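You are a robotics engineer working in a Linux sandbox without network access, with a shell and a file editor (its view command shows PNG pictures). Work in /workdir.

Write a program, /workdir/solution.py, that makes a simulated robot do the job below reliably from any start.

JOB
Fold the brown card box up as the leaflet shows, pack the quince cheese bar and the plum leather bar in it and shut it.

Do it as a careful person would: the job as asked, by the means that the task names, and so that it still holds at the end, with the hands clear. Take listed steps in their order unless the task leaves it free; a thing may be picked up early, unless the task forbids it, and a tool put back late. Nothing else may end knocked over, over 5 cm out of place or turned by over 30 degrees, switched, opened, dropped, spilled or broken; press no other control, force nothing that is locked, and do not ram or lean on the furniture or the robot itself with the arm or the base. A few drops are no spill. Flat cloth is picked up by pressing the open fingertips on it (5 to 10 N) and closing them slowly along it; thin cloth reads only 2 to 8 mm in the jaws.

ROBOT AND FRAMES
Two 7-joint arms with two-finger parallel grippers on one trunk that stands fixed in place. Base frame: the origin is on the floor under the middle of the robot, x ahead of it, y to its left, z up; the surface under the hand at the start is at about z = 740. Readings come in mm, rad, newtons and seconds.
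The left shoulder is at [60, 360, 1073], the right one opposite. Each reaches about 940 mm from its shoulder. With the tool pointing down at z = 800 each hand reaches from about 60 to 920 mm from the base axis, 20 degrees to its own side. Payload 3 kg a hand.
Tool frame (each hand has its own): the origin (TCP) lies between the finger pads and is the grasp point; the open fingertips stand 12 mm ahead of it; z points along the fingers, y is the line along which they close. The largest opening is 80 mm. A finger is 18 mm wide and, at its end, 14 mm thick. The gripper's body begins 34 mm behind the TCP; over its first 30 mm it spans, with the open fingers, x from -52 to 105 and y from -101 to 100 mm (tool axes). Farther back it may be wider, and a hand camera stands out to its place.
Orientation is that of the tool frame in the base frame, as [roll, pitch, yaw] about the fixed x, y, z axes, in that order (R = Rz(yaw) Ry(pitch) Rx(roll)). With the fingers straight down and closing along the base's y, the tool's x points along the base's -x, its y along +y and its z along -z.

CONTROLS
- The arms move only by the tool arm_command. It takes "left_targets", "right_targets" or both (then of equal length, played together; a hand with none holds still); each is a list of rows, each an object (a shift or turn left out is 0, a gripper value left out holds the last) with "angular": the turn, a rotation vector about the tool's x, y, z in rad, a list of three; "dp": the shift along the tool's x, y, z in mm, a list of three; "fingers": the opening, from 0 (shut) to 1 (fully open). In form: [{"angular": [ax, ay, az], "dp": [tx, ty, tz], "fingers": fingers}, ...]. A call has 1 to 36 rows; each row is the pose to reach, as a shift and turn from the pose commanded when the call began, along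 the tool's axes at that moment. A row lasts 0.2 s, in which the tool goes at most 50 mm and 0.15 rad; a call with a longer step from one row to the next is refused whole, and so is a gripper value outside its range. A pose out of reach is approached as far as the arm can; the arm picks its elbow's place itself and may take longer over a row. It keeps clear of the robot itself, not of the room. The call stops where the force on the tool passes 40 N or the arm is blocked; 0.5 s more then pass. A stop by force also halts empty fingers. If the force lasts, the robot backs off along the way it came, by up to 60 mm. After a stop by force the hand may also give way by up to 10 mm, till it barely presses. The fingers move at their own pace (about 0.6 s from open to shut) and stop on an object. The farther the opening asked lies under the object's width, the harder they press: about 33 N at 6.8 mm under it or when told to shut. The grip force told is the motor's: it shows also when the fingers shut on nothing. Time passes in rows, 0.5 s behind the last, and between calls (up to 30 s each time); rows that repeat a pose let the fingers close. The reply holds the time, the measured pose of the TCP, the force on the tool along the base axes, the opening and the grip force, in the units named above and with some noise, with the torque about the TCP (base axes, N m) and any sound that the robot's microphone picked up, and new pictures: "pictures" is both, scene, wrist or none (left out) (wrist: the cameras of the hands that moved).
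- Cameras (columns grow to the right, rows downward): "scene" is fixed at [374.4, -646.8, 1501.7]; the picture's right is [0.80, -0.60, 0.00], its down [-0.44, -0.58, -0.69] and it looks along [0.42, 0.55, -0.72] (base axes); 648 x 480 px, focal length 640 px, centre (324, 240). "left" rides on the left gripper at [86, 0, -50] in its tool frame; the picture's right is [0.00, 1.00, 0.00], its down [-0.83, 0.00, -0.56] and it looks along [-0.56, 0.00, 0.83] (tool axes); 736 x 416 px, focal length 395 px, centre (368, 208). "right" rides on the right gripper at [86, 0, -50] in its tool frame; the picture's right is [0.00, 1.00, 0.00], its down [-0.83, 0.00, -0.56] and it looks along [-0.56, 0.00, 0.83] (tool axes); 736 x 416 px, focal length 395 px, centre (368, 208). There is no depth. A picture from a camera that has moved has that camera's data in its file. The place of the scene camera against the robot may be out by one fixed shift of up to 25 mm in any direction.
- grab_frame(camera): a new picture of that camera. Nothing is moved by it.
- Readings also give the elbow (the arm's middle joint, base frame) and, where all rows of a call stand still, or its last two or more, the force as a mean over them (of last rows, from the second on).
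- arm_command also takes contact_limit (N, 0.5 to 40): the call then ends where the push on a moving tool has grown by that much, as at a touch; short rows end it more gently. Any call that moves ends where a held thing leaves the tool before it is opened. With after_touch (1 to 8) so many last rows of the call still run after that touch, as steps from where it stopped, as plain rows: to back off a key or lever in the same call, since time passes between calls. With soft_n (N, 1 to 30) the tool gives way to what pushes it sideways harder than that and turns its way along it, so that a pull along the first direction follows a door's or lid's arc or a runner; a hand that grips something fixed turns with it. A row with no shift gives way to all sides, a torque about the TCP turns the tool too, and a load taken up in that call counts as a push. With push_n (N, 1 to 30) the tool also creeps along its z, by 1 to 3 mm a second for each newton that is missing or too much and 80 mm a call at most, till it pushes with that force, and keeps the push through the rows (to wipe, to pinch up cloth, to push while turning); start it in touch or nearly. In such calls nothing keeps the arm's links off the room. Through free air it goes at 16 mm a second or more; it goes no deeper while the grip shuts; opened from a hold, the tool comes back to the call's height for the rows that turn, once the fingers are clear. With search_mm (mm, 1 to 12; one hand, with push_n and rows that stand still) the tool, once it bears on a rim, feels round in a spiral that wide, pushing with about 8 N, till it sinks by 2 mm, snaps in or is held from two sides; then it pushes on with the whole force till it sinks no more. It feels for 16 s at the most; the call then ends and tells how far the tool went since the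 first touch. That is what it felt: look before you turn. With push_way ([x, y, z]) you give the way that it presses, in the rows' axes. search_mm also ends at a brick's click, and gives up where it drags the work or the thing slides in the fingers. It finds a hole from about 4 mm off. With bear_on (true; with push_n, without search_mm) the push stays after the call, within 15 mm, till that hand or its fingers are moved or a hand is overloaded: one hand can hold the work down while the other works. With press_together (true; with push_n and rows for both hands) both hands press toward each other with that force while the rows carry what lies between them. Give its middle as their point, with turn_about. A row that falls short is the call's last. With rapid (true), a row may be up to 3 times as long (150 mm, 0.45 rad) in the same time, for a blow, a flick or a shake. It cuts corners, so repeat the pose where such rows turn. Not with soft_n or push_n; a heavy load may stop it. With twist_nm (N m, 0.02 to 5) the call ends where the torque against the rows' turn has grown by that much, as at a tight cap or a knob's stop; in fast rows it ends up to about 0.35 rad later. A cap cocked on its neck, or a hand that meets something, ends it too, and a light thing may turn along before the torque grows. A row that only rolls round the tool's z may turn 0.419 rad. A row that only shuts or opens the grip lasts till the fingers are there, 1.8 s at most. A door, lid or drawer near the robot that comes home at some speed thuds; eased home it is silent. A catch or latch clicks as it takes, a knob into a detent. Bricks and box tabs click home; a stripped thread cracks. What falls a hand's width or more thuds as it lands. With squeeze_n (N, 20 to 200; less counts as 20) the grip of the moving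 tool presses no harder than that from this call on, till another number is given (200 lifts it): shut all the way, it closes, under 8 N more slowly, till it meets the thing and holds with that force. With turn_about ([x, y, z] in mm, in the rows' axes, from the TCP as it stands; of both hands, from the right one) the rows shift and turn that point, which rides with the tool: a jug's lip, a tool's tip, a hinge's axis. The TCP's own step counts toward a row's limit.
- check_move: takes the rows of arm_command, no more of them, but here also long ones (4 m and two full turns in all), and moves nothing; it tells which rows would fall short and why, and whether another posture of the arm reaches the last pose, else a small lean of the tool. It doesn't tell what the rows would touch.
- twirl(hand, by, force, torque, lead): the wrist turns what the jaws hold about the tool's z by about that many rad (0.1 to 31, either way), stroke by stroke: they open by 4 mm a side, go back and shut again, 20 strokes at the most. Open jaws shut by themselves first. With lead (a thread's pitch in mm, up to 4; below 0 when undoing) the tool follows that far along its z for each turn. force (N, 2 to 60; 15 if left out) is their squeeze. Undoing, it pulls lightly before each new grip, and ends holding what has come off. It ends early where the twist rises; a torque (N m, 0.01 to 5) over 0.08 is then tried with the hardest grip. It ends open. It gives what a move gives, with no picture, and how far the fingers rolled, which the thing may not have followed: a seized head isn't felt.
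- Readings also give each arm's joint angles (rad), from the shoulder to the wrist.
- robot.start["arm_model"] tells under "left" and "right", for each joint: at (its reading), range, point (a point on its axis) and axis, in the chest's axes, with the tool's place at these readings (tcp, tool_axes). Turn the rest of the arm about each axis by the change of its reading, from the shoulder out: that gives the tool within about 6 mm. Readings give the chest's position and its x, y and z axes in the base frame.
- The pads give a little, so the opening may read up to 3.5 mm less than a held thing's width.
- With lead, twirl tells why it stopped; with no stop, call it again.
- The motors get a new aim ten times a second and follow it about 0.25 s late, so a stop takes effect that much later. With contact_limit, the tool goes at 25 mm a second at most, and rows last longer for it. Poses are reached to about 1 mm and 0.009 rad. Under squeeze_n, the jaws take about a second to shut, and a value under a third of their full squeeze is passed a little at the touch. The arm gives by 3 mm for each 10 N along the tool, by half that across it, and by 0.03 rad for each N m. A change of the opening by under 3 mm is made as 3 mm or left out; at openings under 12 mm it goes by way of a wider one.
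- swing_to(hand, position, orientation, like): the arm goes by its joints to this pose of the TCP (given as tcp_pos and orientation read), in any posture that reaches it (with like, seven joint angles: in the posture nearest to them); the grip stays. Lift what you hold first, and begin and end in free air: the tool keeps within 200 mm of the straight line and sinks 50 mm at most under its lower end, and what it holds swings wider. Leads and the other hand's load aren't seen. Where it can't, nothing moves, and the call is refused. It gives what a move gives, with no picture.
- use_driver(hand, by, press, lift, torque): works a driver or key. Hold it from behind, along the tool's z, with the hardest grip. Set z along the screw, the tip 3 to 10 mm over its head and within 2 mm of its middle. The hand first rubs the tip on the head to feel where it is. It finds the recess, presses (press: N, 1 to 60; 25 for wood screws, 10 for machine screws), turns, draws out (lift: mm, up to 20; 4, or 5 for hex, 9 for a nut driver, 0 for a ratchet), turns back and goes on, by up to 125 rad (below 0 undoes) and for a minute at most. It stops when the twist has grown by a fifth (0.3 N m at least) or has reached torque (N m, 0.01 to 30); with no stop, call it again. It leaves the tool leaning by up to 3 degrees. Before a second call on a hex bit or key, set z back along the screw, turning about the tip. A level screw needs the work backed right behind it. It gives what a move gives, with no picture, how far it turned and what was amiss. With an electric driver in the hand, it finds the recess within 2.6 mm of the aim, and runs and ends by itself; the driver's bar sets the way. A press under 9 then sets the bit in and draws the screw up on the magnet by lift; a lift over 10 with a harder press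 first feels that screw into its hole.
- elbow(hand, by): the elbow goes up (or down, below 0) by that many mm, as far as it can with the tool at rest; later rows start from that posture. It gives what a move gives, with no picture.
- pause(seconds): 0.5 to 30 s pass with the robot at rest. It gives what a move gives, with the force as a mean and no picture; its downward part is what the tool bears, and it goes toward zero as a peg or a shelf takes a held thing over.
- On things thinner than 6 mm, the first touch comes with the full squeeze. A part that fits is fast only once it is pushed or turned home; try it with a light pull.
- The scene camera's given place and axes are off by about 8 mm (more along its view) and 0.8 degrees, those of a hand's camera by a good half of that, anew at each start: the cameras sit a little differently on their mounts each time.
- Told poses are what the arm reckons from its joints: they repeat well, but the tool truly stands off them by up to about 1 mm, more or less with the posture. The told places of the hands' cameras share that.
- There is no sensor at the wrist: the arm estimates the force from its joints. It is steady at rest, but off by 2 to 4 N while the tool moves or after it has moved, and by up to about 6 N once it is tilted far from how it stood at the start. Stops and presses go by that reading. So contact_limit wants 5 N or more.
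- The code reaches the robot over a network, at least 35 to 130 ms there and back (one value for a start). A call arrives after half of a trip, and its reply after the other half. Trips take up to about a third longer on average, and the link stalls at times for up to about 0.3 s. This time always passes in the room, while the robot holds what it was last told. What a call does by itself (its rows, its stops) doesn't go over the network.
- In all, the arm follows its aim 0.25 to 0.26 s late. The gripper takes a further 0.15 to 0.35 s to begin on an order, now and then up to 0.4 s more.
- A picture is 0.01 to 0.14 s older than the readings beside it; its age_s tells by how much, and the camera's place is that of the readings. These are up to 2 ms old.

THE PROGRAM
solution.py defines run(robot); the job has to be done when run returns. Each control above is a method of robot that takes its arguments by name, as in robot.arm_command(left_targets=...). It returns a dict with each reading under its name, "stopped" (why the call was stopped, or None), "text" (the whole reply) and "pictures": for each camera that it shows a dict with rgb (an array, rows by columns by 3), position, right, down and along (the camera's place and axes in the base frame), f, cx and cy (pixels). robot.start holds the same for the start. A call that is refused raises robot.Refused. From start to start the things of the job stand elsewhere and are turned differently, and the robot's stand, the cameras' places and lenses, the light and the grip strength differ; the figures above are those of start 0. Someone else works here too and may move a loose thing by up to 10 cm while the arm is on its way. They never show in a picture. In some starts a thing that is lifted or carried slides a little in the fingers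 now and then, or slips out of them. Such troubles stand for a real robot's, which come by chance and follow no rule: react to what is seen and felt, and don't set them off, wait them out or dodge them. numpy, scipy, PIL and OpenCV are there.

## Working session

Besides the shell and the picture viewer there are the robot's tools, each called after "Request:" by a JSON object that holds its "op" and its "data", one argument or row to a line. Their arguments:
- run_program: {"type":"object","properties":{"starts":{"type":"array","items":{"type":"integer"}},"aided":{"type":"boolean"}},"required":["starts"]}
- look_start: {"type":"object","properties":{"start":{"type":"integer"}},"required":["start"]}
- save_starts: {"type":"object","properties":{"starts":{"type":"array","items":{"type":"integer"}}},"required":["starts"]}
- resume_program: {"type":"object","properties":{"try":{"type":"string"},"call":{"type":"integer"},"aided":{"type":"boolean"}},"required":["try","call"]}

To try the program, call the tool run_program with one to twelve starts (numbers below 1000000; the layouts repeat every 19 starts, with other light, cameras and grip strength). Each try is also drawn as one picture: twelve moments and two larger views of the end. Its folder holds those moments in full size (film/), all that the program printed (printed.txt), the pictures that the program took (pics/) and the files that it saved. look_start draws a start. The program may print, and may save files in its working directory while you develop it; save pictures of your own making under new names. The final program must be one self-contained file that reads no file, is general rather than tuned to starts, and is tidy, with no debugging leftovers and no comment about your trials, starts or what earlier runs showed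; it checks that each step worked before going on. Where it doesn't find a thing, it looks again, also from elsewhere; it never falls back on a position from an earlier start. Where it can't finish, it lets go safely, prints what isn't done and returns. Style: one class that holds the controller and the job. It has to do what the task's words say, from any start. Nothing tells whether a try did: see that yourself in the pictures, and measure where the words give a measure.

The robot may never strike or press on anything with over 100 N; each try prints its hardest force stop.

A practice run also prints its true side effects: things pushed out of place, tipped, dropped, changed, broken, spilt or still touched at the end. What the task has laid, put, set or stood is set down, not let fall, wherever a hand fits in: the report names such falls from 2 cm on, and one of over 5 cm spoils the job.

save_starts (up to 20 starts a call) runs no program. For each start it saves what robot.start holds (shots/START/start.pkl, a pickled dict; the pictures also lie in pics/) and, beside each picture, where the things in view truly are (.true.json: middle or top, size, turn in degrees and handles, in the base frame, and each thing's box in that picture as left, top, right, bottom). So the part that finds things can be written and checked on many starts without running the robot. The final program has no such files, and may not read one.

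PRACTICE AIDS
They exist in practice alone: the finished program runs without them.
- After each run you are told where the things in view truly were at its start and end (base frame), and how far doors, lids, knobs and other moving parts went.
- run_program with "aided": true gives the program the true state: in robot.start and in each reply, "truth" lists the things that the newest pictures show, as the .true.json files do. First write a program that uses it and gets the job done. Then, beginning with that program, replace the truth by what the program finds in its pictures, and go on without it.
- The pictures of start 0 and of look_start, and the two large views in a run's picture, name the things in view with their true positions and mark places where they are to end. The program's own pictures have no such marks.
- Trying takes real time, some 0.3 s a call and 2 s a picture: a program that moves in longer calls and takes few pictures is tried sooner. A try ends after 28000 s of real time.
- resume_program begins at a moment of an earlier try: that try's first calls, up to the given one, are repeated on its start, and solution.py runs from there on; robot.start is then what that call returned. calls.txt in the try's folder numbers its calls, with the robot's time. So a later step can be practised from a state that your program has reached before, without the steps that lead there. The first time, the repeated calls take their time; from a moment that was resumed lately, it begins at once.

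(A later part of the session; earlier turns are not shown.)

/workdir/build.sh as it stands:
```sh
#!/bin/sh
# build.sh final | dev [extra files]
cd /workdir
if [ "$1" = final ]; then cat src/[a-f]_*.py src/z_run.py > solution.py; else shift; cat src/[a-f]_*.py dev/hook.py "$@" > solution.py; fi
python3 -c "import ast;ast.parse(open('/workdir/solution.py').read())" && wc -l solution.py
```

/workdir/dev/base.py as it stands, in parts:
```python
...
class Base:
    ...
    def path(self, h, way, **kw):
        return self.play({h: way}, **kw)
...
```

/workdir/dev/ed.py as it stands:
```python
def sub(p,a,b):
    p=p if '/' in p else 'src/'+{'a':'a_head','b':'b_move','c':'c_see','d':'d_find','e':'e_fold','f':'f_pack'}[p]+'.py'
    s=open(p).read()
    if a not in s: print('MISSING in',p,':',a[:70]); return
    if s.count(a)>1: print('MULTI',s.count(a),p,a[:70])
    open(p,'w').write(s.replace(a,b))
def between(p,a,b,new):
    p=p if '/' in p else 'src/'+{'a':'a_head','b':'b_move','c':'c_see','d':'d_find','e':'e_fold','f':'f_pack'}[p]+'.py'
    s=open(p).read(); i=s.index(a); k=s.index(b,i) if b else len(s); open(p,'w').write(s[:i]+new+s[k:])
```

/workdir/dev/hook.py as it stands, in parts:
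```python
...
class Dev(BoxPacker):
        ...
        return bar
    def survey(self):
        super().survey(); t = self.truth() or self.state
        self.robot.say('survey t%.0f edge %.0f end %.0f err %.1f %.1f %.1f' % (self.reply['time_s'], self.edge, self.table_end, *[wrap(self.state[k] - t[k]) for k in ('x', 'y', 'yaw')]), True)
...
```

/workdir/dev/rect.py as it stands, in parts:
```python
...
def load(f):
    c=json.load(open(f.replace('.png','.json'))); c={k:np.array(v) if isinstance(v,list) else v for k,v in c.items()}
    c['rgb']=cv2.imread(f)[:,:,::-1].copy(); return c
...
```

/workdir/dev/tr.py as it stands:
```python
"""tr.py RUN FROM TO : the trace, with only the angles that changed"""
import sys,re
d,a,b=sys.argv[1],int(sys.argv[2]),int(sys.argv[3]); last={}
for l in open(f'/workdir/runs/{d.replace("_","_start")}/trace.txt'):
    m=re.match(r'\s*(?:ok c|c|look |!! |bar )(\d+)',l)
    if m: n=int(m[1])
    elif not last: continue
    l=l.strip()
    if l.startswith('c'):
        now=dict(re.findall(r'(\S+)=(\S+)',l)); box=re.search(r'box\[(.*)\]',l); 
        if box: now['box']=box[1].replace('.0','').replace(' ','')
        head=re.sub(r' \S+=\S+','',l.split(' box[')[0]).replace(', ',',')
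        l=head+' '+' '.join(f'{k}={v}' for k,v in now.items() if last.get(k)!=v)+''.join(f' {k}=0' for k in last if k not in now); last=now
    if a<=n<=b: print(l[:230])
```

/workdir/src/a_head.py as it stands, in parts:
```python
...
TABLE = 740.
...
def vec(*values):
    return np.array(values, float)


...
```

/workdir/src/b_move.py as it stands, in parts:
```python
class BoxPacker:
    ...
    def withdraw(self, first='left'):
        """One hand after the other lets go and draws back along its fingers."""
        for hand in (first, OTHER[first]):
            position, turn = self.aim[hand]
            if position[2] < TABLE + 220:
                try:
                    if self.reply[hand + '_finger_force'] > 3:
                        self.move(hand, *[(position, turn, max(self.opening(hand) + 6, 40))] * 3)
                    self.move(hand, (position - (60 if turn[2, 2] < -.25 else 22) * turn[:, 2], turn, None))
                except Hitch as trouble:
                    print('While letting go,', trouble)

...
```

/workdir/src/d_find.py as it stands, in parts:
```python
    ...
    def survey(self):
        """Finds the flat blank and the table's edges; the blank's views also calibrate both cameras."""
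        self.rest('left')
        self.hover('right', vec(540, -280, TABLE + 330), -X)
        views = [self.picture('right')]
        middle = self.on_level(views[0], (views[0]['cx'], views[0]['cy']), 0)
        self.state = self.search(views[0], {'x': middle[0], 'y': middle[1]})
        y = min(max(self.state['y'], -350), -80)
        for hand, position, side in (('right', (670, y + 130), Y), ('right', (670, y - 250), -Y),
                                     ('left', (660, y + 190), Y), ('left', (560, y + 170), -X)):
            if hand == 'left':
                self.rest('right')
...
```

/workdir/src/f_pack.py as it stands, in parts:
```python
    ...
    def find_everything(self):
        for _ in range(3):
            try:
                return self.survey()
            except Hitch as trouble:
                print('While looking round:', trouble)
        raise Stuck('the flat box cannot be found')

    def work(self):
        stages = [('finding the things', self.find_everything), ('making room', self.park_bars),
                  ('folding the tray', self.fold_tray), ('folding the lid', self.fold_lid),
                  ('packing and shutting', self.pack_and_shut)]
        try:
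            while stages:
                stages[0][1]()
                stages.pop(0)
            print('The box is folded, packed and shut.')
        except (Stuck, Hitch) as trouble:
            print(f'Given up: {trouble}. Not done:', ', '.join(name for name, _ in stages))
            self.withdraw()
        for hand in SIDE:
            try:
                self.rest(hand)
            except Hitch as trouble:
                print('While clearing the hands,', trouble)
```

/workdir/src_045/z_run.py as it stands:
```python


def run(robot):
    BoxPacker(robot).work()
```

```bash
cd /workdir; python3 dev/tr.py 046_7 8 24 | cut -c1-170; echo; python3 dev/tr.py 047_7 1 26 | cut -c1-170; cat runs/047_start7/printed.txt
```

```text
c8 t376 r[593,-297,792] o50.0 F[-1,-2,0] q0.1/0.7/0.5 s-=85.8 s+=85.4 e+-=84.2
c9 t378 r[593,-186,827] o49.8 F[0,-4,-3] q0.1/0.6/0.5 inner=4.9 top=5.7 front=86.1 e-+=89.1 e++=89.1 s-=85.7 e--=84.4 e+-=85.8 box=591,-58,743,0
c10 t381 r[594,-129,800] o44.2 F[-2,-5,5] q0.2/0.6/0.4 inner=13.2 top=70.6 front=90.7 e-+=96.3 e++=96.5 s-=86.4 s+=86.3 e--=83.7 e+-=84.0 box=591,-58,741,0
c11 t383 r[594,-129,768] o33.2 F[-1,-5,4] q-0.2/0.3/0.5 inner=46.0 top=98.1 front=90.6 e-+=92.5 e++=92.5 s-=90.5 s+=90.5
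c12 t385 r[594,-135,767] o22.8 F[0,-3,2] q-0.2/0.3/0.5 inner=62.7 top=95.9 front=89.2 e-+=89.6 e++=89.6 s-=89.9 s+=89.9
c13 t386 r[594,-137,767] o19.0 F[-1,-4,3] q-0.2/0.3/0.5 inner=81.1 top=82.5 front=90.1 e-+=89.7 e++=89.7 s-=89.0 s+=88.9 box=591,-58,742,0
c14 t387 r[594,-141,767] o11.8 F[2,-9,3] q-0.1/0.3/0.4 inner=104.2 top=70.4 front=89.5 e-+=89.6 e++=89.6 s-=88.4 s+=88.3 box=591,-58,741,0
c15 t388 r[594,-141,767] o10.8 F[0,-5,1] q-0.1/0.4/0.4 inner=108.8 top=71.4 front=89.9 s-=88.3
c16 t389 r[594,-142,767] o12.0 F[5,-1,0] q0.0/0.5/0.4 inner=109.1 top=71.1 s-=88.4 s+=88.4
c17 t390 r[593,-142,767] o10.4 F[0,-1,-1] q-0.1/0.3/0.4 inner=101.6 top=78.8 front=89.6 s-=88.6 s+=88.6
!! 18 heard: click, click
c18 t391 r[593,-141,766] o9.2 F[0,-5,2] q-0.2/0.3/0.5 inner=100.0 top=80.5 front=89.9 e-+=89.8 e++=89.8 s-=88.7 s+=88.7
c19 t392 r[593,-140,758] o40.3 F[-1,-1,-1] q-0.2/0.3/0.4 inner=95.8 top=83.3 front=89.4 e-+=89.6 e++=89.6 s-=88.8 s+=88.8
c20 t394 r[593,-140,878] o40.3 F[1,-2,-2] q-0.3/0.2/0.7 
c21 t395 l[591,20,822] o20.2 F[-1,-1,-1] q0.3/0.3/0.4 
c22 t398 l[598,421,999] o79.9 F[1,-1,-1] q0.1/0.0/0.9 
c23 t402 r[592,-187,969] o79.9 F[0,-3,-2] q-0.1/0.0/0.8 
look 24 r t402 sh0.97 (70 -57 179.9) front=89 top=47 inner=26 err x1.0 y1.1 yaw-0.1 front-0.2 top-36.3 inner-70.2 BAD
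ok c24 t402 front wall locked | front=89 top=83 inner=96 s-=89 e-+=90 e--=84 s+=89 e++=90 e+-=84

look 1 r t398 sh0.92 (70 -52 179.9) front=54 top=49 inner=27 err x1.0 y-2.4 yaw-0.1 front2.6 top-1.0 inner-0.0
c2 t402 l[590,76,969] o79.9 F[1,-2,-2] q0.4/-0.1/0.9 inner=27.0 top=49.7 front=51.6 e-+=84.7 e++=83.9 s-=86.7 s+=85.3 e--=67.1 e+-=67.3 box=591,-50,742,0
look 3 l t402 sh0.91 (68 -49 179.6)  err x-0.6 y1.0 yaw-0.4
c4 t404 l[591,28,765] o20.3 F[0,-2,2] q0.4/0.1/0.3 
c5 t406 l[594,30,760] o20.3 F[-2,2,15] q0.4/0.1/0.3 front=50.7 e-+=84.3 e++=85.8 s-=86.4 s+=88.2 e--=65.2 e+-=66.6
look 6 r t406 sh0.94 (70 -52 179.7)  err x1.4 y-2.5 yaw-0.3
c7 t411 r[592,-146,805] o79.8 F[-1,-1,-2] q0.0/1.2/0.7 front=50.5 e-+=85.0 e++=86.4 s-=87.2 s+=88.9 e--=64.4 e+-=65.9 box=591,-50,741,0
c8 t413 r[592,-117,819] o79.9 F[-1,-3,-2] q0.0/1.2/0.7 front=87.0 e-+=89.3 e++=89.4 s-=87.3 s+=89.0 box=591,-50,742,0
c9 t415 r[591,-130,808] o48.6 F[0,-2,-2] q0.0/1.2/0.7 top=49.6 front=85.8 s-=88.6 s+=89.8 e--=66.3 e+-=67.7
c10 t417 r[592,-123,766] o32.9 F[1,0,2] q-0.4/0.5/0.5 inner=50.7 top=97.0 front=88.4 e-+=89.5 e++=89.6 s-=90.2 s+=91.0 e--=65.4 e+-=66.9 box=591,-50,741,0
c11 t418 r[591,-128,766] o22.3 F[1,2,2] q-0.4/0.5/0.5 inner=65.0 top=94.7 front=88.7 e-+=89.6 s-=90.5 s+=90.9 e--=65.8 e+-=67.1 box=591,-51,741,0
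!! 12 stopped in row 1 (left hand): the force on the tool passed its limit at 40 N (the readings are from after the stop); the commanded pose is now the measured one
c12 t420 r[592,-133,768] o9.2 F[2,1,1] q-0.4/0.5/0.5 inner=109.6 top=70.5 front=90.0 s-=90.6 s+=90.8 e--=67.5 e+-=67.7 box=592,-50,742,0
c13 t421 l[594,29,758] o20.3 F[4,-1,10] q0.4/0.1/0.3 inner=109.7 top=70.4 e--=67.6 e+-=68.0 box=591,-50,741,0
c14 t422 r[592,-133,768] o9.2 F[-2,-3,5] q-0.4/0.5/0.5 inner=109.6 top=70.5 s+=90.9 e--=67.9 e+-=67.8
c15 t424 r[592,-133,768] o13.2 F[0,1,0] q-0.4/0.5/0.5 inner=108.6 top=69.7 front=89.8
c16 t425 r[592,-134,759] o13.2 F[0,1,5] q-0.4/0.5/0.5 inner=108.5
c17 t426 r[592,-133,759] o9.2 F[0,2,5] q-0.4/0.5/0.5 inner=108.9 top=71.2 front=89.9 s+=91.0 e--=68.0
c18 t428 r[592,-133,759] o13.2 F[2,0,-3] q-0.4/0.5/0.5 inner=105.2 top=73.6 front=89.7
!! 19 heard: click, click
c19 t429 r[592,-133,758] o13.2 F[-2,1,12] q-0.4/0.5/0.5 inner=97.1 top=82.0 front=89.5
c20 t430 r[592,-134,757] o9.2 F[-2,1,10] q-0.4/0.5/0.5 inner=97.5 top=83.0 front=89.6 e--=68.1
c21 t431 r[592,-136,758] o40.3 F[0,0,0] q-0.4/0.5/0.5 inner=96.2 top=82.9 front=89.4 e+-=67.9
c22 t432 r[592,-137,878] o40.3 F[2,-1,-2] q-0.5/0.3/0.7 
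c23 t433 l[590,28,822] o20.3 F[1,-1,0] q0.5/0.1/0.4 box=590,-50,741,0
c24 t437 l[599,420,999] o79.7 F[1,0,0] q0.3/-0.0/0.9 
c25 t440 r[592,-183,970] o79.9 F[1,-1,-3] q-0.3/0.1/0.8 
look 26 r t440 sh0.97 (70 -49 179.9) front=90 top=50 inner=55 err x1.8 y1.2 yaw-0.1 front0.2 top-32.9 inner-41.2 BAD
ok c26 t440 front wall locked | front=89 top=83 inner=96 s-=91 e-+=90 e--=68 s+=91 e++=90 e+-=68
```

```bash
cd /workdir && ls shots | tr '\n' ' '; python3 - <<'EOF'
import json,glob,pickle,os
import numpy as np
for d in sorted(glob.glob('/workdir/shots/*'),key=lambda p:int(os.path.basename(p))):
    T={}
    for f in glob.glob(d+'/pics/*.true.json'):
        J=json.load(open(f)); J=J if isinstance(J,list) else J.get('things',J)
        for t in J: T[t['name']]=t
    s=pickle.load(open(d+'/start.pkl','rb'))
    g=lambda n:(T[n]['centre'],T[n]['yaw']) if n in T else None
    print(os.path.basename(d),g('brown card box'),g('quince cheese bar'),g('plum leather bar'),np.round(s['left_tcp_pos']),np.round(s['right_tcp_pos']), s.get('chest position',s.get('chest_position')))
EOF
```

```text
0 1 10 11 12 13 14 15 16 17 18 2 3 4 5 6 7 8 9 0 ([685.0, -94.0, 741.0], -155.0) ([622.0, 224.0, 750.0], 64.0) ([845.0, 185.0, 750.0], 88.0) [640. 263. 987.] [ 650. -254. 1062.] [-0.0, -0.1, 1073.0]
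1 ([676.0, -277.0, 741.0], 160.0) ([605.0, 43.0, 750.0], -126.0) ([833.0, 47.0, 750.0], 43.0) [ 420.  575. 1024.] [ 486. -416. 1021.] [-0.0, -0.1, 1072.9]
2 ([647.0, -337.0, 741.0], 177.0) ([622.0, -62.0, 750.0], 83.0) ([744.0, -57.0, 750.0], 173.0) [ 410.   31. 1079.] [ 414. -350. 1079.] [-0.4, -0.2, 1073.0]
3 ([684.0, -155.0, 741.0], 155.0) ([582.0, 165.0, 750.0], 53.0) ([766.0, 89.0, 750.0], 106.0) [595. 174. 985.] [ 465. -283. 1067.] [0.0, -0.2, 1073.1]
4 ([691.0, -253.0, 741.0], 155.0) ([600.0, 0.0, 750.0], -157.0) ([768.0, 27.0, 750.0], 27.0) [ 420.  576. 1038.] [ 476. -388. 1056.] [-0.0, 0.0, 1072.9]
5 ([702.0, -107.0, 741.0], 175.0) ([687.0, 233.0, 750.0], 85.0) ([808.0, 105.0, 750.0], -5.0) [ 588.  248. 1006.] [ 490. -204. 1060.] [-0.1, -0.2, 1073.2]
6 ([675.0, -325.0, 741.0], 157.0) ([661.0, -36.0, 750.0], -21.0) ([848.0, -23.0, 750.0], -107.0) [ 552.   37. 1039.] [ 541. -394. 1064.] [0.2, -0.2, 1072.9]
7 ([701.0, -188.0, 741.0], -178.0) ([660.0, 140.0, 750.0], -129.0) ([881.0, 165.0, 750.0], 116.0) [ 582.  175. 1070.] [ 599. -281. 1022.] [-0.1, 0.1, 1072.8]
8 ([699.0, -194.0, 741.0], 180.0) ([585.0, 156.0, 750.0], 87.0) ([702.0, 111.0, 750.0], 79.0) [ 581.  263. 1022.] [ 599. -242. 1003.] [-0.2, 0.1, 1073.1]
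9 ([701.0, -274.0, 741.0], 148.0) ([710.0, -15.0, 750.0], -58.0) ([911.0, -126.0, 750.0], -66.0) [ 481.   65. 1004.] [ 444. -279. 1057.] [0.1, 0.0, 1072.8]
10 ([691.0, -227.0, 741.0], -158.0) ([692.0, 91.0, 750.0], -135.0) ([870.0, 74.0, 750.0], 106.0) [ 545.  102. 1060.] [ 608. -301.  997.] [0.2, 0.0, 1073.0]
11 ([674.0, -275.0, 741.0], -173.0) ([681.0, 17.0, 750.0], -25.0) ([819.0, 15.0, 750.0], 47.0) [ 423.  571. 1071.] [ 565. -376. 1065.] [0.1, 0.1, 1072.9]
12 ([701.0, -136.0, 741.0], 177.0) ([732.0, 117.0, 750.0], -113.0) ([885.0, 94.0, 750.0], 111.0) [ 528.  234. 1017.] [ 615. -333. 1051.] [0.1, -0.1, 1073.0]
13 ([701.0, -147.0, 741.0], -174.0) ([667.0, 112.0, 750.0], 122.0) ([899.0, 167.0, 750.0], -5.0) [ 592.  257. 1070.] [ 585. -282.  992.] [0.3, 0.0, 1073.0]
14 ([729.0, -227.0, 741.0], -179.0) ([818.0, 205.0, 750.0], -9.0) ([890.0, 91.0, 750.0], -19.0) [582. 153. 999.] [ 549. -253.  983.] [-0.0, -0.1, 1073.0]
15 ([716.0, -325.0, 741.0], 177.0) ([699.0, 141.0, 750.0], -130.0) ([646.0, -64.0, 750.0], 0.0) [ 567.  131. 1010.] [ 524. -407. 1011.] [-0.2, 0.1, 1073.0]
16 ([715.0, -208.0, 741.0], 172.0) ([609.0, 119.0, 750.0], 79.0) ([769.0, 155.0, 750.0], 141.0) [ 526.  166. 1047.] [ 529. -240. 1059.] [0.1, -0.1, 1073.2]
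17 ([696.0, -177.0, 741.0], 179.0) ([634.0, 200.0, 750.0], 52.0) ([783.0, 111.0, 750.0], 42.0) [567. 230. 976.] [ 532. -260.  995.] [-0.0, -0.1, 1073.1]
18 ([664.0, -221.0, 741.0], 171.0) ([731.0, 35.0, 750.0], 176.0) ([650.0, 201.0, 750.0], 143.0) [ 637.  180. 1081.] [ 485. -290. 1054.] [0.1, 0.1, 1072.9]
```

```bash
cd /workdir && for s in 1 6 0; do n=$(tail -1 runs/045_start$s/calls.txt | cut -d' ' -f1); python3 dev/tr.py 045_$s $((n-17)) $n | sed -E 's/ q[-0-9./]+//; s/ e[-+]+=\S+//g' | cut -c1-150; echo; done
```

```text
c364 t765 l[581,297,931] o39.7 F[1,0,-4] lid=32.4 flap=47.1 box=610,203,741,-180
c365 t768 r[640,136,807] o60.2 F[-1,-1,2] lid=69.8 box=610,204,741,-180
c366 t774 l[611,324,822] o0.0 F[-1,0,1] lid=69.9 box=610,205,741,-180
c367 t777 l[611,286,807] o0.0 F[1,2,-1] lid=67.6 back=90.2 flap=101.5 box=610,205,741,-179
c368 t778 r[641,136,808] o60.0 F[-6,-5,11] lid=67.8 back=90.5 flap=103.0 box=611,205,741,-179
c369 t779 r[641,136,807] o60.0 F[-7,-6,13] lid=68.4 flap=104.3
c370 t780 r[642,137,805] o60.2 F[-1,-7,11] lid=70.9 flap=108.1
c371 t781 r[641,136,798] o59.9 F[-1,-6,7] lid=82.5 back=87.3 flap=108.6
c372 t782 l[611,311,813] o0.0 F[-1,-2,-1] lid=86.7 flap=90.9 top=79.4 inner=99.6 box=611,206,741,-179
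c373 t782 r[640,138,793] o60.0 F[0,-2,1] lid=87.2 back=88.1 flap=91.3
c374 t783 r[640,138,790] o60.0 F[0,-3,2] lid=90.3 back=87.8 flap=89.1
c375 t785 l[612,350,830] o0.0 F[-1,-2,0] lid=91.3 back=87.3 flap=88.0
c376 t787 r[640,38,950] o60.0 F[0,-1,0] w-=91.9 lid=91.4
c377 t791 r[601,-420,999] o80.0 F[-1,1,2] 
c378 t795 l[497,141,1080] o79.6 F[-2,1,-1] 
!! 379 swing left
c379 t798 l[496,141,1080] o79.6 F[-1,0,1] 
look 380 l t798 sh0.98 (92 205 1.0) back=89 lid=89 flap=87 err x1.7 y-0.7 yaw-0.0 back1.7 lid-1.9 flap-1.0
ok c380 t798 box shut | back=87 lid=91 flap=88
c381 t803 l[600,421,1001] o79.6 F[-2,-3,0] 

c353 t757 l[582,291,931] o39.8 F[0,0,-1] lid=33.3 flap=47.2 box=610,196,741,180
c354 t761 r[639,130,806] o60.1 F[2,-2,1] lid=71.3 flap=47.1 box=610,197,741,-180
c355 t767 l[612,318,822] o0.0 F[1,-1,1] lid=70.4 box=610,198,741,-180
c356 t770 l[612,280,807] o0.0 F[1,4,-1] back=90.3 lid=68.4 flap=101.9 box=610,197,741,-180
c357 t771 r[640,129,808] o59.8 F[-3,-8,9] back=90.5 lid=68.6 flap=102.7 box=610,198,741,-180
c358 t772 r[641,130,806] o60.3 F[-3,-7,11] lid=69.7 flap=105.0 box=611,198,741,-179
c359 t773 r[641,131,802] o60.3 F[1,-4,8] lid=74.9 flap=110.2
c360 t774 r[641,131,798] o59.8 F[-2,-6,7] back=88.4 lid=81.8 flap=108.2
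c361 t774 l[611,305,812] o0.0 F[1,2,1] back=88.3 lid=85.2 flap=92.4 front=89.4
c362 t775 r[641,131,795] o60.3 F[2,-4,3] back=88.5 flap=92.5
c363 t776 r[641,131,791] o60.3 F[4,-3,2] back=88.2 lid=90.1 flap=89.4 front=89.5
c364 t777 l[612,346,830] o0.0 F[2,2,0] back=87.8 lid=91.4 flap=88.2 box=611,199,741,-179
c365 t780 r[640,33,951] o60.1 F[0,-1,-2] back=87.3 lid=92.1 flap=87.4 box=611,200,741,-179
c366 t785 r[597,-420,1000] o80.1 F[-1,-1,-1] 
c367 t789 l[496,136,1080] o80.1 F[1,0,1] 
!! 368 swing left
c368 t791 l[496,136,1080] o80.1 F[2,0,0] 
look 369 l t791 sh0.97 (90 199 0.5) back=88 lid=91 flap=87 err x1.0 y-1.0 yaw-0.5 back0.8 lid-1.5 flap-0.4
ok c369 t791 box shut | back=87 lid=92 flap=87
c370 t797 l[601,421,1001] o80.1 F[1,-2,0] 

c354 t757 l[582,292,931] o39.8 F[-1,0,-1] back=87.2 lid=39.1 flap=47.3
c355 t760 r[643,132,807] o60.2 F[0,1,2] back=90.5 lid=70.4 box=612,198,741,-180
c356 t766 l[613,320,822] o0.0 F[0,0,0] lid=70.8
c357 t769 l[613,282,807] o0.0 F[1,2,0] back=90.2 lid=68.8 flap=99.7 box=612,198,741,-179
c358 t770 r[644,132,808] o59.8 F[-5,-4,9] back=90.5 lid=68.9 flap=100.7
c359 t771 r[644,133,807] o59.8 F[-4,-6,12] lid=69.6 flap=102.6 box=613,199,741,-179
c360 t772 r[644,133,804] o60.5 F[-2,-3,12] lid=72.7 flap=106.1
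c361 t773 r[644,133,798] o60.4 F[-3,-4,9] back=89.1 lid=81.5 flap=107.0
c362 t774 l[612,308,812] o0.0 F[0,-1,0] inner=96.1 back=89.6 lid=83.4 flap=94.1
c363 t775 r[644,134,795] o60.2 F[0,-2,4] back=89.7 lid=84.2 flap=93.9 box=613,200,741,-179
c364 t776 r[644,134,792] o60.4 F[0,-1,4] lid=87.0 flap=92.4
c365 t777 r[644,134,789] o60.2 F[0,-1,4] back=89.5 lid=90.3 flap=89.7
c366 t777 l[611,348,829] o0.0 F[-2,-2,1] back=89.2 lid=92.6 flap=87.4 box=612,200,741,-179
c367 t779 r[643,34,947] o59.8 F[0,0,-1] back=88.2 lid=93.7 flap=86.1 box=612,201,741,-179
c368 t783 r[599,-421,998] o79.9 F[0,1,0] 
c369 t787 l[498,137,1080] o80.1 F[-1,1,1] 
look 370 l t787 sh0.99 (90 201 1.5) back=89 lid=90 flap=87 err x1.1 y-0.3 yaw0.5 back0.7 lid-4.1 flap0.9
ok c370 t787 box shut | back=88 lid=94 flap=86
c371 t793 l[601,420,999] o80.1 F[0,-1,-1] 
```

```bash
cd /workdir && for s in 0 1 3 5 6 13 14; do echo "== $s"; python3 dev/tr.py 045_$s 185 420 | grep -E '^c.* top=' | sed -E 's/^(c[0-9]+) .* top=([-0-9.]+).*/\1:\2/' | tr '\n' ' ' | rev | cut -c1-230 | rev; echo; done
```

```text
== 0

== 1

== 3

== 5

== 6

== 13

== 14
bash: rev: command not found
bash: rev: command not found
bash: rev: command not found
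bash: rev: command not found
bash: rev: command not found
bash: rev: command not found
bash: rev: command not found
bash: rev: command not found
bash: rev: command not found
bash: rev: command not found
bash: rev: command not found
bash: rev: command not found
bash: rev: command not found
bash: rev: command not found
```

```bash
cd /workdir && for s in 0 1 3 5 6 13 14; do echo -n "== $s: "; python3 dev/tr.py 045_$s 185 420 | grep -E '^c.* top=' | sed -E 's/^(c[0-9]+) .* top=([-0-9.]+).*/\1:\2/' | tail -14 | tr '\n' ' ' ; echo; done; python3 dev/tr.py 045_1 360 373 | sed -E 's/ q[-0-9./]+//' | cut -c1-170
```

```text
== 0: c194:96.4 c195:89.7 c196:79.2 c197:72.6 c199:80.2 c200:80.4 c201:82.9 c211:83.0 c212:82.9 c214:81.6 c215:81.2 c223:82.3 c227:82.8 c228:82.9 
== 1: c193:70.2 c194:72.6 c195:73.7 c196:80.5 c197:81.5 c198:81.0 c208:80.7 c209:80.4 c211:79.1 c212:78.8 c221:78.9 c224:79.2 c225:79.3 c372:79.4 
== 3: c187:80.3 c188:73.3 c189:69.9 c191:71.9 c192:74.7 c193:81.4 c194:82.4 c195:82.2 c205:82.1 c208:81.4 c209:81.0 c218:81.1 c221:81.2 c222:81.3 
== 5: c193:71.7 c194:71.1 c195:76.7 c196:80.6 c197:82.7 c207:82.6 c208:82.3 c209:82.2 c210:80.8 c211:80.3 c218:82.0 c219:82.7 c224:82.8 c365:83.0 
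== 6: c188:74.2 c189:70.5 c190:70.7 c191:79.4 c192:80.9 c193:82.0 c203:81.9 c204:81.8 c206:80.8 c207:80.5 c214:80.6 c215:81.0 c219:81.3 c220:81.4 
== 13: c205:73.0 c206:72.0 c207:69.0 c208:77.0 c209:81.0 c210:81.9 c220:81.8 c221:82.5 c222:82.2 c223:80.9 c224:80.5 c232:80.6 c236:80.7 c296:80.8 
== 14: c193:70.7 c194:70.4 c195:78.5 c196:80.8 c197:81.8 c207:81.9 c208:82.0 c209:81.9 c210:80.8 c211:80.5 c218:80.6 c219:81.3 c223:81.9 c249:82.0 
c360 t756 l[581,227,926] o2.9 F[1,0,1] e--=89.7 lid=34.0 back=90.1 flap=51.1 s-=89.5 box=610,200,741,180
c361 t759 r[612,41,968] o80.0 F[1,2,0] e--=89.5 lid=35.0 back=89.3 flap=50.9
look 362 r t759 sh0.99 (89 200 -0.2)  err x0.3 y0.4 yaw-0.2
c363 t764 r[640,107,839] o59.5 F[-1,-4,1] e--=90.0 lid=33.7 back=90.5 flap=51.0 e+-=90.0 s+=89.8 box=610,201,741,180
c364 t765 l[581,297,931] o39.7 F[1,0,-4] lid=32.4 flap=47.1 box=610,203,741,-180
c365 t768 r[640,136,807] o60.2 F[-1,-1,2] lid=69.8 box=610,204,741,-180
c366 t774 l[611,324,822] o0.0 F[-1,0,1] lid=69.9 box=610,205,741,-180
c367 t777 l[611,286,807] o0.0 F[1,2,-1] e--=89.7 lid=67.6 back=90.2 flap=101.5 e+-=89.7 box=610,205,741,-179
c368 t778 r[641,136,808] o60.0 F[-6,-5,11] e--=90.0 lid=67.8 back=90.5 flap=103.0 e+-=90.0 box=611,205,741,-179
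c369 t779 r[641,136,807] o60.0 F[-7,-6,13] e--=90.1 lid=68.4 flap=104.3 e+-=90.1
c370 t780 r[642,137,805] o60.2 F[-1,-7,11] e--=90.0 lid=70.9 flap=108.1 e+-=90.0
c371 t781 r[641,136,798] o59.9 F[-1,-6,7] e--=89.4 lid=82.5 back=87.3 flap=108.6 e+-=89.4
c372 t782 l[611,311,813] o0.0 F[-1,-2,-1] lid=86.7 flap=90.9 top=79.4 inner=99.6 box=611,206,741,-179
c373 t782 r[640,138,793] o60.0 F[0,-2,1] e--=89.5 lid=87.2 back=88.1 flap=91.3 e+-=89.5
```

```bash
cd /workdir && cat > /tmp/e2.py <<'EOF'
exec(open('dev/ed.py').read())
sub('d',"    def survey(self):","    def survey(self, first_y):")
sub('d',"vec(540, -280, TABLE + 330)","vec(540, first_y, TABLE + 330)")
sub('f',"""        for _ in range(3):
            try:
                return self.survey()""","""        for first_y in (-280, -140, -400):
            try:
                return self.survey(first_y)""")
sub('f',"""            except Hitch as trouble:
                print('While clearing the hands,', trouble)""","""            except (Stuck, Hitch) as trouble:
                print('While clearing the hands,', trouble)""")
sub('dev/hook.py',"""    def survey(self):
        super().survey();""","""    def survey(self, y):
        super().survey(y);""")
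EOF
python3 /tmp/e2.py && ./build.sh dev && timeout 550 python3 dev/dry.py 3 520 2>&1 | tail -2 | cut -c1-200
```

```text
1178 solution.py
The box is folded, packed and shut.
robot s 662.6000000000001 calls 321 cpu 27.003348112
```

Request:
{"op": "run_program", "data": {
  "starts": [192,213,236,256,276,296,316,338,358,378,398,406],
  "aided": true
}}

```text
start 192: the program ran to its end; ended at 892 s after 441 calls; force stops 3, the hardest at 40 N; side effects: none; picture: runs/048_start192/film.png
truly, at the start (base frame, mm): brown card box middle [647.0, -337.0, 741.0], turned 177.0 degrees; quince cheese bar middle [622.0, -62.0, 750.0], turned 83.0 degrees; brown card box inside top [647.0, -339.0, 743.0], turned 177.0 degrees; plum leather bar middle [744.0, -57.0, 750.0], turned 173.0 degrees; brown card box right side middle [532.0, -331.0, 741.0], turned to -0.0 degrees (shut 90.0, open 0.0); brown card box right back ear middle [526.0, -441.0, 741.0], turned to 0.0 degrees (shut 90.0, open 0.0); brown card box right front ear middle [538.0, -219.0, 741.0], turned to -0.0 degrees (shut 90.0, open 0.0); brown card box right lid wing middle [530.0, -551.0, 741.0], turned to 0.0 degrees (shut 90.0, open 0.0); brown card box back wall middle [641.0, -448.0, 741.0], turned to -0.0 degrees (shut 90.0, open 0.0); brown card box front wall middle [653.0, -227.0, 741.0], turned to -0.0 degrees (shut 90.0, open 0.0); brown card box inner wall middle [656.0, -173.0, 741.0], turned to 0.0 degrees (shut 90.0, open 0.0); brown card box wall top middle [655.0, -199.0, 741.0], turned to -0.0 degrees (shut 90.0, open 0.0); brown card box lid middle [636.0, -553.0, 741.0], turned to 0.0 degrees (shut 90.0, open 0.0)
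truly, at the end (base frame, mm): brown card box wall top middle [614.0, 282.0, 790.0], turned to 82.7 degrees (shut 90.0, open 0.0); brown card box front wall middle [614.0, 285.0, 766.0], turned to 89.4 degrees (shut 90.0, open 0.0); brown card box lid flap middle [614.0, 274.0, 772.0], turned to 89.0 degrees (shut 90.0, open 0.0); brown card box inner wall middle [614.0, 278.0, 767.0], turned to 96.4 degrees (shut 90.0, open 0.0); brown card box lid middle [615.0, 192.0, 791.0], turned to 90.7 degrees (shut 90.0, open 0.0); brown card box right lid wing middle [529.0, 194.0, 772.0], turned to 93.2 degrees (shut 90.0, open 0.0); brown card box right side middle [523.0, 197.0, 766.0], turned to 89.1 degrees (shut 90.0, open 0.0); brown card box left lid wing middle [701.0, 196.0, 772.0], turned to 92.6 degrees (shut 90.0, open 0.0); brown card box left side middle [706.0, 199.0, 766.0], turned to 89.2 degrees (shut 90.0, open 0.0); brown card box back wall middle [616.0, 111.0, 766.0], turned to 88.4 degrees (shut 90.0, open 0.0)
truly, parts that move: brown card box right side turns from 90 (shut) to 0 (open) degrees: -0 at the start, -0 to 146.3 on the way, 89.1 at the end; brown card box right back ear turns from 90 (shut) to 0 (open) degrees: 0 at the start, -27.9 to 146.9 on the way, 89.5 at the end; brown card box right front ear turns from 90 (shut) to 0 (open) degrees: -0 at the start, -27.9 to 147.4 on the way, 89.6 at the end; brown card box right lid wing turns from 90 (shut) to 0 (open) degrees: 0 at the start, 0 to 157.2 on the way, 93.2 at the end; brown card box back wall turns from 90 (shut) to 0 (open) degrees: -0 at the start, -1 to 90.5 on the way, 88.4 at the end; brown card box front wall turns from 90 (shut) to 0 (open) degrees: -0 at the start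, -0.9 to 90.7 on the way, 89.4 at the end; brown card box inner wall turns from 90 (shut) to 0 (open) degrees: 0 at the start, 0 to 110.5 on the way, 96.4 at the end; brown card box wall top turns from 90 (shut) to 0 (open) degrees: -0 at the start, -0.1 to 97.8 on the way, 82.7 at the end
While looking round: the views of the blank do not agree
Moving the quince cheese bar: the left hand was stopped: stopped in row 5 (left hand): the held thing left the tool; the commanded pose is now the measured one
Moving the plum leather bar: the left hand was stopped: stopped in row 8 (left hand): the held thing left the tool; the commanded pose is now the measured one
Moving the plum leather bar: the left hand was stopped: stopped in row 5 (left hand): the held thing left the tool; the commanded pose is now the measured one
While the front wall is not locked: the right hand was stopped: stopped in row 4 (left hand): the force on the tool passed its limit at 40 N (the readings are from after the stop); the commanded pose is now the measured one
While the front wall is not locked: the right hand was stopped: stopped in row 1 (right hand): the force on the tool passed its limit at 40 N (the readings are from after the stop); the commanded pose is now the measured one
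Moving the quince cheese bar: the left hand was stopped: stopped in row 6 (left hand): the held thing left the tool; the commanded pose is now the measured one
The box is folded, packed and shut.

start 213: the program ran to its end; ended at 773 s after 368 calls; force stops 1, the hardest at 40 N; side effects: none; picture: runs/048_start213/film.png
truly, at the start (base frame, mm): brown card box middle [691.0, -253.0, 741.0], turned 155.0 degrees; quince cheese bar middle [600.0, 0.0, 750.0], turned -157.0 degrees; brown card box inside top [690.0, -254.0, 743.0], turned 155.0 degrees; plum leather bar middle [768.0, 27.0, 750.0], turned 27.0 degrees; brown card box right back ear middle [540.0, -304.0, 741.0], turned to 0.0 degrees (shut 90.0, open 0.0); brown card box right lid wing middle [503.0, -408.0, 741.0], turned to 0.0 degrees (shut 90.0, open 0.0); brown card box right side middle [586.0, -204.0, 741.0], turned to 0.0 degrees (shut 90.0, open 0.0); brown card box back wall middle [644.0, -353.0, 741.0], turned to -0.0 degrees (shut 90.0, open 0.0); brown card box lid middle [600.0, -449.0, 741.0], turned to 0.0 degrees (shut 90.0, open 0.0); brown card box right front ear middle [633.0, -102.0, 741.0], turned to -0.0 degrees (shut 90.0, open 0.0); brown card box lid flap middle [558.0, -541.0, 741.0], turned to 0.0 degrees (shut 90.0, open 0.0); brown card box left back ear middle [749.0, -401.0, 741.0], turned to 0.0 degrees (shut 90.0, open 0.0); brown card box left lid wing middle [695.0, -496.0, 741.0], turned to 0.0 degrees (shut 90.0, open 0.0); brown card box front wall middle [737.0, -152.0, 741.0], turned to -0.0 degrees (shut 90.0, open 0.0); brown card box left side middle [796.0, -301.0, 741.0], turned to 0.0 degrees (shut 90.0, open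 0.0); brown card box wall top middle [749.0, -127.0, 741.0], turned to -0.0 degrees (shut 90.0, open 0.0)
truly, at the end (base frame, mm): brown card box wall top middle [609.0, 283.0, 790.0], turned to 83.5 degrees (shut 90.0, open 0.0); brown card box front wall middle [609.0, 287.0, 766.0], turned to 89.4 degrees (shut 90.0, open 0.0); brown card box inner wall middle [609.0, 280.0, 767.0], turned to 95.6 degrees (shut 90.0, open 0.0); brown card box lid flap middle [609.0, 275.0, 768.0], turned to 86.5 degrees (shut 90.0, open 0.0); brown card box lid middle [611.0, 193.0, 788.0], turned to 93.2 degrees (shut 90.0, open 0.0); brown card box right lid wing middle [525.0, 194.0, 770.0], turned to 94.4 degrees (shut 90.0, open 0.0); brown card box right side middle [519.0, 198.0, 766.0], turned to 89.3 degrees (shut 90.0, open 0.0); brown card box left side middle [702.0, 202.0, 766.0], turned to 89.3 degrees (shut 90.0, open 0.0); brown card box back wall middle [612.0, 112.0, 766.0], turned to 87.5 degrees (shut 90.0, open 0.0)
truly, parts that move: brown card box right back ear turns from 90 (shut) to 0 (open) degrees: 0 at the start, -30.4 to 147.2 on the way, 89.4 at the end; brown card box right lid wing turns from 90 (shut) to 0 (open) degrees: 0 at the start, 0 to 159.2 on the way, 94.4 at the end; brown card box right side turns from 90 (shut) to 0 (open) degrees: 0 at the start, 0 to 147.3 on the way, 89.3 at the end; brown card box back wall turns from 90 (shut) to 0 (open) degrees: -0 at the start, -0.3 to 90.5 on the way, 87.5 at the end; brown card box lid turns from 90 (shut) to 0 (open) degrees: 0 at the start, -2.3 to 93.2 on the way, 93.2 at the end; brown card box right front ear turns from 90 (shut) to 0 (open) degrees: -0 at the start, -30.4 to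 147.4 on the way, 89.6 at the end; brown card box lid flap turns from 90 (shut) to 0 (open) degrees: 0 at the start, 0 to 105.5 on the way, 86.5 at the end; brown card box left back ear turns from 90 (shut) to 0 (open) degrees: 0 at the start, -37.2 to 147.1 on the way, 89.4 at the end
While a side is not bent: the right hand was stopped: stopped in row 10 (right hand): the force on the tool passed its limit at 40 N (the readings are from after the stop); the commanded pose is now the measured one
The box is folded, packed and shut.

start 236: the program ran to its end; ended at 766 s after 370 calls; force stops 3, the hardest at 40 N; side effects: none; picture: runs/048_start236/film.png
truly, at the start (base frame, mm): brown card box middle [699.0, -194.0, 741.0], turned 180.0 degrees; quince cheese bar middle [585.0, 156.0, 750.0], turned 87.0 degrees; brown card box inside top [699.0, -196.0, 743.0], turned 180.0 degrees; plum leather bar middle [702.0, 111.0, 750.0], turned 79.0 degrees; brown card box right side middle [584.0, -194.0, 741.0], turned to 0.0 degrees (shut 90.0, open 0.0); brown card box right back ear middle [583.0, -304.0, 741.0], turned to 0.0 degrees (shut 90.0, open 0.0); brown card box right front ear middle [585.0, -81.0, 741.0], turned to -0.0 degrees (shut 90.0, open 0.0); brown card box back wall middle [699.0, -305.0, 741.0], turned to -0.0 degrees (shut 90.0, open 0.0); brown card box right lid wing middle [592.0, -413.0, 741.0], turned to 0.0 degrees (shut 90.0, open 0.0); brown card box front wall middle [700.0, -84.0, 741.0], turned to -0.0 degrees (shut 90.0, open 0.0); brown card box wall top middle [700.0, -56.0, 741.0], turned to -0.0 degrees (shut 90.0, open 0.0); brown card box inner wall middle [700.0, -29.0, 741.0], turned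 to 0.0 degrees (shut 90.0, open 0.0); brown card box lid middle [698.0, -411.0, 741.0], turned to 0.0 degrees (shut 90.0, open 0.0); brown card box left side middle [815.0, -195.0, 741.0], turned to 0.0 degrees (shut 90.0, open 0.0); brown card box left back ear middle [814.0, -305.0, 741.0], turned to 0.0 degrees (shut 90.0, open 0.0); brown card box left front ear middle [816.0, -83.0, 741.0], turned to -0.0 degrees (shut 90.0, open 0.0)
truly, at the end (base frame, mm): brown card box wall top middle [612.0, 290.0, 790.0], turned to 81.9 degrees (shut 90.0, open 0.0); brown card box front wall middle [612.0, 293.0, 766.0], turned to 89.5 degrees (shut 90.0, open 0.0); brown card box inner wall middle [612.0, 286.0, 767.0], turned to 97.1 degrees (shut 90.0, open 0.0); brown card box lid flap middle [612.0, 281.0, 766.0], turned to 85.8 degrees (shut 90.0, open 0.0); brown card box lid middle [614.0, 199.0, 787.0], turned to 93.9 degrees (shut 90.0, open 0.0); brown card box right lid wing middle [528.0, 200.0, 769.0], turned to 93.8 degrees (shut 90.0, open 0.0); brown card box right side middle [522.0, 205.0, 766.0], turned to 89.4 degrees (shut 90.0, open 0.0); brown card box left side middle [705.0, 207.0, 766.0], turned to 89.4 degrees (shut 90.0, open 0.0); brown card box back wall middle [615.0, 118.0, 766.0], turned to 87.5 degrees (shut 90.0, open 0.0); leaflet middle [996.0, -297.0, 873.0], turned -86.0 degrees
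truly, parts that move: brown card box right side turns from 90 (shut) to 0 (open) degrees: 0 at the start, 0 to 149.6 on the way, 89.4 at the end; brown card box right back ear turns from 90 (shut) to 0 (open) degrees: 0 at the start, -40.2 to 147.2 on the way, 89.6 at the end; brown card box right front ear turns from 90 (shut) to 0 (open) degrees: -0 at the start, -40.2 to 147.4 on the way, 89.6 at the end; brown card box back wall turns from 90 (shut) to 0 (open) degrees: -0 at the start, -0.5 to 90.5 on the way, 87.5 at the end; brown card box right lid wing turns from 90 (shut) to 0 (open) degrees: 0 at the start, 0 to 159.1 on the way, 93.8 at the end; brown card box front wall turns from 90 (shut) to 0 (open) degrees: -0 at the start, -0.6 to 90.6 on the way, 89.5 at the end; brown card box wall top turns from 90 (shut) to 0 (open) degrees: -0 at the start, -0.1 to 97.7 on the way, 81.9 at the end; brown card box inner wall turns from 90 (shut) to 0 (open) degrees: 0 at the start, 0 to 108.7 on the way, 97.1 at the end
While a side does not stand: the right hand was stopped: stopped in row 19 (right hand): the force on the tool passed its limit at 40 N (the readings are from after the stop); the commanded pose is now the measured one
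While the front wall is not locked: the right hand was stopped: stopped in row 1 (left hand): the force on the tool passed its limit at 40 N (the readings are from after the stop); the commanded pose is now the measured one
While a wing is not bent: the right hand was stopped: stopped in row 6 (right hand): the force on the tool passed its limit at 40 N (the readings are from after the stop); the commanded pose is now the measured one
The box is folded, packed and shut.

start 256: the program ran to its end; ended at 818 s after 386 calls; force stops 1, the hardest at 40 N; side effects: none; picture: runs/048_start256/film.png
truly, at the start (base frame, mm): brown card box middle [701.0, -274.0, 741.0], turned 148.0 degrees; quince cheese bar middle [710.0, -15.0, 750.0], turned -58.0 degrees; brown card box inside top [700.0, -275.0, 743.0], turned 148.0 degrees; plum leather bar middle [911.0, -126.0, 750.0], turned -66.0 degrees; brown card box right back ear middle [545.0, -307.0, 741.0], turned to 0.0 degrees (shut 90.0, open 0.0); brown card box right lid wing middle [496.0, -405.0, 741.0], turned to 0.0 degrees (shut 90.0, open 0.0); brown card box right side middle [603.0, -213.0, 741.0], turned to 0.0 degrees (shut 90.0, open 0.0); brown card box back wall middle [643.0, -368.0, 741.0], turned to -0.0 degrees (shut 90.0, open 0.0); brown card box lid middle [587.0, -458.0, 741.0], turned to 0.0 degrees (shut 90.0, open 0.0); brown card box lid flap middle [534.0, -544.0, 741.0], turned to 0.0 degrees (shut 90.0, open 0.0); brown card box right front ear middle [662.0, -118.0, 741.0], turned to -0.0 degrees (shut 90.0, open 0.0); brown card box left lid wing middle [675.0, -516.0, 741.0], turned to 0.0 degrees (shut 90.0, open 0.0); brown card box left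 back ear middle [741.0, -428.0, 741.0], turned to 0.0 degrees (shut 90.0, open 0.0); brown card box front wall middle [760.0, -180.0, 741.0], turned to -0.0 degrees (shut 90.0, open 0.0); brown card box left side middle [800.0, -335.0, 741.0], turned to 0.0 degrees (shut 90.0, open 0.0); brown card box wall top middle [774.0, -157.0, 741.0], turned to -0.0 degrees (shut 90.0, open 0.0)
truly, at the end (base frame, mm): brown card box wall top middle [615.0, 278.0, 790.0], turned to 80.2 degrees (shut 90.0, open 0.0); brown card box front wall middle [615.0, 281.0, 766.0], turned to 89.5 degrees (shut 90.0, open 0.0); brown card box inner wall middle [615.0, 274.0, 767.0], turned to 98.9 degrees (shut 90.0, open 0.0); brown card box lid flap middle [615.0, 270.0, 766.0], turned to 86.0 degrees (shut 90.0, open 0.0); brown card box lid middle [614.0, 188.0, 788.0], turned to 93.8 degrees (shut 90.0, open 0.0); brown card box right lid wing middle [527.0, 191.0, 769.0], turned to 91.5 degrees (shut 90.0, open 0.0); brown card box right side middle [522.0, 196.0, 766.0], turned to 89.4 degrees (shut 90.0, open 0.0); brown card box left side middle [706.0, 193.0, 766.0], turned to 89.5 degrees (shut 90.0, open 0.0); brown card box back wall middle [613.0, 107.0, 766.0], turned to 87.5 degrees (shut 90.0, open 0.0)
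truly, parts that move: brown card box right back ear turns from 90 (shut) to 0 (open) degrees: 0 at the start, -27.9 to 146.5 on the way, 89.6 at the end; brown card box right lid wing turns from 90 (shut) to 0 (open) degrees: 0 at the start, 0 to 154.5 on the way, 91.5 at the end; brown card box right side turns from 90 (shut) to 0 (open) degrees: 0 at the start, 0 to 146.6 on the way, 89.4 at the end; brown card box back wall turns from 90 (shut) to 0 (open) degrees: -0 at the start, -0.8 to 90.5 on the way, 87.5 at the end; brown card box lid turns from 90 (shut) to 0 (open) degrees: 0 at the start, -2.3 to 93.8 on the way, 93.8 at the end; brown card box lid flap turns from 90 (shut) to 0 (open) degrees: 0 at the start, 0 to 110.1 on the way, 86 at the end; brown card box right front ear turns from 90 (shut) to 0 (open) degrees: -0 at the start, -27.9 to 147.3 on the way, 89.6 at the end; brown card box left lid wing turns from 90 (shut) to 0 (open) degrees: 0 at the start, -0.8 to 157.9 on the way, 93.2 at the end
While a side is not bent: the right hand was stopped: stopped in row 8 (right hand): the force on the tool passed its limit at 40 N (the readings are from after the stop); the commanded pose is now the measured one
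The box is folded, packed and shut.

start 276: the program ran to its end; ended at 776 s after 362 calls; force stops 0; side effects: none; picture: runs/048_start276/film.png
truly, at the start (base frame, mm): brown card box middle [691.0, -227.0, 741.0], turned -158.0 degrees; quince cheese bar middle [692.0, 91.0, 750.0], turned -135.0 degrees; brown card box inside top [692.0, -229.0, 743.0], turned -158.0 degrees; plum leather bar middle [870.0, 74.0, 750.0], turned 106.0 degrees; brown card box inner wall middle [630.0, -74.0, 741.0], turned to 0.0 degrees (shut 90.0, open 0.0); brown card box wall top middle [640.0, -99.0, 741.0], turned to -0.0 degrees (shut 90.0, open 0.0); brown card box right side middle [584.0, -270.0, 741.0], turned to 0.0 degrees (shut 90.0, open 0.0); brown card box front wall middle [650.0, -124.0, 741.0], turned to -0.0 degrees (shut 90.0, open 0.0); brown card box right front ear middle [542.0, -166.0, 741.0], turned to -0.0 degrees (shut 90.0, open 0.0); brown card box left front ear middle [757.0, -80.0, 741.0], turned to -0.0 degrees (shut 90.0, open 0.0); brown card box right back ear middle [625.0, -372.0, 741.0], turned to 0.0 degrees (shut 90.0, open 0.0); brown card box right lid wing middle [674.0, -470.0, 741.0], turned to 0.0 degrees (shut 90.0, open 0.0); brown card box back wall middle [732.0, -330.0, 741.0], turned to -0.0 degrees (shut 90.0, open 0.0)
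truly, at the end (base frame, mm): brown card box wall top middle [606.0, 281.0, 790.0], turned to 83.8 degrees (shut 90.0, open 0.0); brown card box front wall middle [606.0, 285.0, 766.0], turned to 89.4 degrees (shut 90.0, open 0.0); brown card box inner wall middle [606.0, 277.0, 767.0], turned to 95.4 degrees (shut 90.0, open 0.0); brown card box lid flap middle [606.0, 274.0, 769.0], turned to 88.2 degrees (shut 90.0, open 0.0); brown card box lid middle [608.0, 192.0, 789.0], turned to 91.5 degrees (shut 90.0, open 0.0); brown card box right lid wing middle [522.0, 193.0, 770.0], turned to 93.4 degrees (shut 90.0, open 0.0); brown card box right side middle [516.0, 195.0, 766.0], turned to 89.2 degrees (shut 90.0, open 0.0); brown card box left side middle [700.0, 200.0, 766.0], turned to 89.3 degrees (shut 90.0, open 0.0); brown card box back wall middle [610.0, 111.0, 766.0], turned to 88.9 degrees (shut 90.0, open 0.0); leaflet middle [1004.0, -303.0, 873.0], turned -73.0 degrees
truly, parts that move: brown card box inner wall turns from 90 (shut) to 0 (open) degrees: 0 at the start, 0 to 109.9 on the way, 95.4 at the end; brown card box wall top turns from 90 (shut) to 0 (open) degrees: -0 at the start, -0.1 to 97.2 on the way, 83.8 at the end; brown card box right side turns from 90 (shut) to 0 (open) degrees: 0 at the start, 0 to 149.6 on the way, 89.2 at the end; brown card box front wall turns from 90 (shut) to 0 (open) degrees: -0 at the start, -0.2 to 90.6 on the way, 89.4 at the end; brown card box right front ear turns from 90 (shut) to 0 (open) degrees: -0 at the start, -40.5 to 146 on the way, 89.6 at the end; brown card box left front ear turns from 90 (shut) to 0 (open) degrees: -0 at the start, -42.5 to 148 on the way, 89.6 at the end; brown card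 box right back ear turns from 90 (shut) to 0 (open) degrees: 0 at the start, -40.5 to 147.1 on the way, 89.5 at the end; brown card box right lid wing turns from 90 (shut) to 0 (open) degrees: 0 at the start, 0 to 157.6 on the way, 93.4 at the end
The box is folded, packed and shut.

start 296: the program ran to its end; ended at 789 s after 375 calls; force stops 1, the hardest at 40 N; side effects: none; picture: runs/048_start296/film.png
truly, at the start (base frame, mm): brown card box middle [674.0, -275.0, 741.0], turned -173.0 degrees; quince cheese bar middle [681.0, 17.0, 750.0], turned -25.0 degrees; brown card box inside top [674.0, -277.0, 743.0], turned -173.0 degrees; plum leather bar middle [819.0, 15.0, 750.0], turned 47.0 degrees; brown card box right back ear middle [573.0, -398.0, 741.0], turned to 0.0 degrees (shut 90.0, open 0.0); brown card box right side middle [559.0, -289.0, 741.0], turned to 0.0 degrees (shut 90.0, open 0.0); brown card box right lid wing middle [595.0, -506.0, 741.0], turned to 0.0 degrees (shut 90.0, open 0.0); brown card box back wall middle [687.0, -385.0, 741.0], turned to -0.0 degrees (shut 90.0, open 0.0); brown card box lid middle [700.0, -490.0, 741.0], turned to 0.0 degrees (shut 90.0, open 0.0); brown card box right front ear middle [546.0, -177.0, 741.0], turned to -0.0 degrees (shut 90.0, open 0.0); brown card box inner wall middle [654.0, -111.0, 741.0], turned to 0.0 degrees (shut 90.0, open 0.0); brown card box front wall middle [661.0, -165.0, 741.0], turned to -0.0 degrees (shut 90.0, open 0.0); brown card box wall top middle [657.0, -138.0, 741.0], turned to -0.0 degrees (shut 90.0, open 0.0); brown card box left back ear middle [802.0, -371.0, 741.0], turned to 0.0 degrees (shut 90.0, open 0.0); brown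 card box lid flap middle [712.0, -590.0, 741.0], turned to 0.0 degrees (shut 90.0, open 0.0); brown card box left side middle [789.0, -261.0, 741.0], turned to 0.0 degrees (shut 90.0, open 0.0)
truly, at the end (base frame, mm): brown card box wall top middle [615.0, 286.0, 790.0], turned to 82.0 degrees (shut 90.0, open 0.0); brown card box front wall middle [615.0, 289.0, 766.0], turned to 89.5 degrees (shut 90.0, open 0.0); brown card box inner wall middle [615.0, 282.0, 767.0], turned to 97.1 degrees (shut 90.0, open 0.0); brown card box lid flap middle [615.0, 278.0, 767.0], turned to 86.3 degrees (shut 90.0, open 0.0); brown card box lid middle [614.0, 195.0, 788.0], turned to 93.4 degrees (shut 90.0, open 0.0); brown card box right lid wing middle [529.0, 199.0, 770.0], turned to 94.1 degrees (shut 90.0, open 0.0); brown card box right side middle [522.0, 203.0, 766.0], turned to 89.4 degrees (shut 90.0, open 0.0); brown card box left lid wing middle [700.0, 198.0, 770.0], turned to 92.4 degrees (shut 90.0, open 0.0); brown card box left side middle [706.0, 202.0, 766.0], turned to 89.3 degrees (shut 90.0, open 0.0); brown card box back wall middle [614.0, 115.0, 766.0], turned to 87.5 degrees (shut 90.0, open 0.0)
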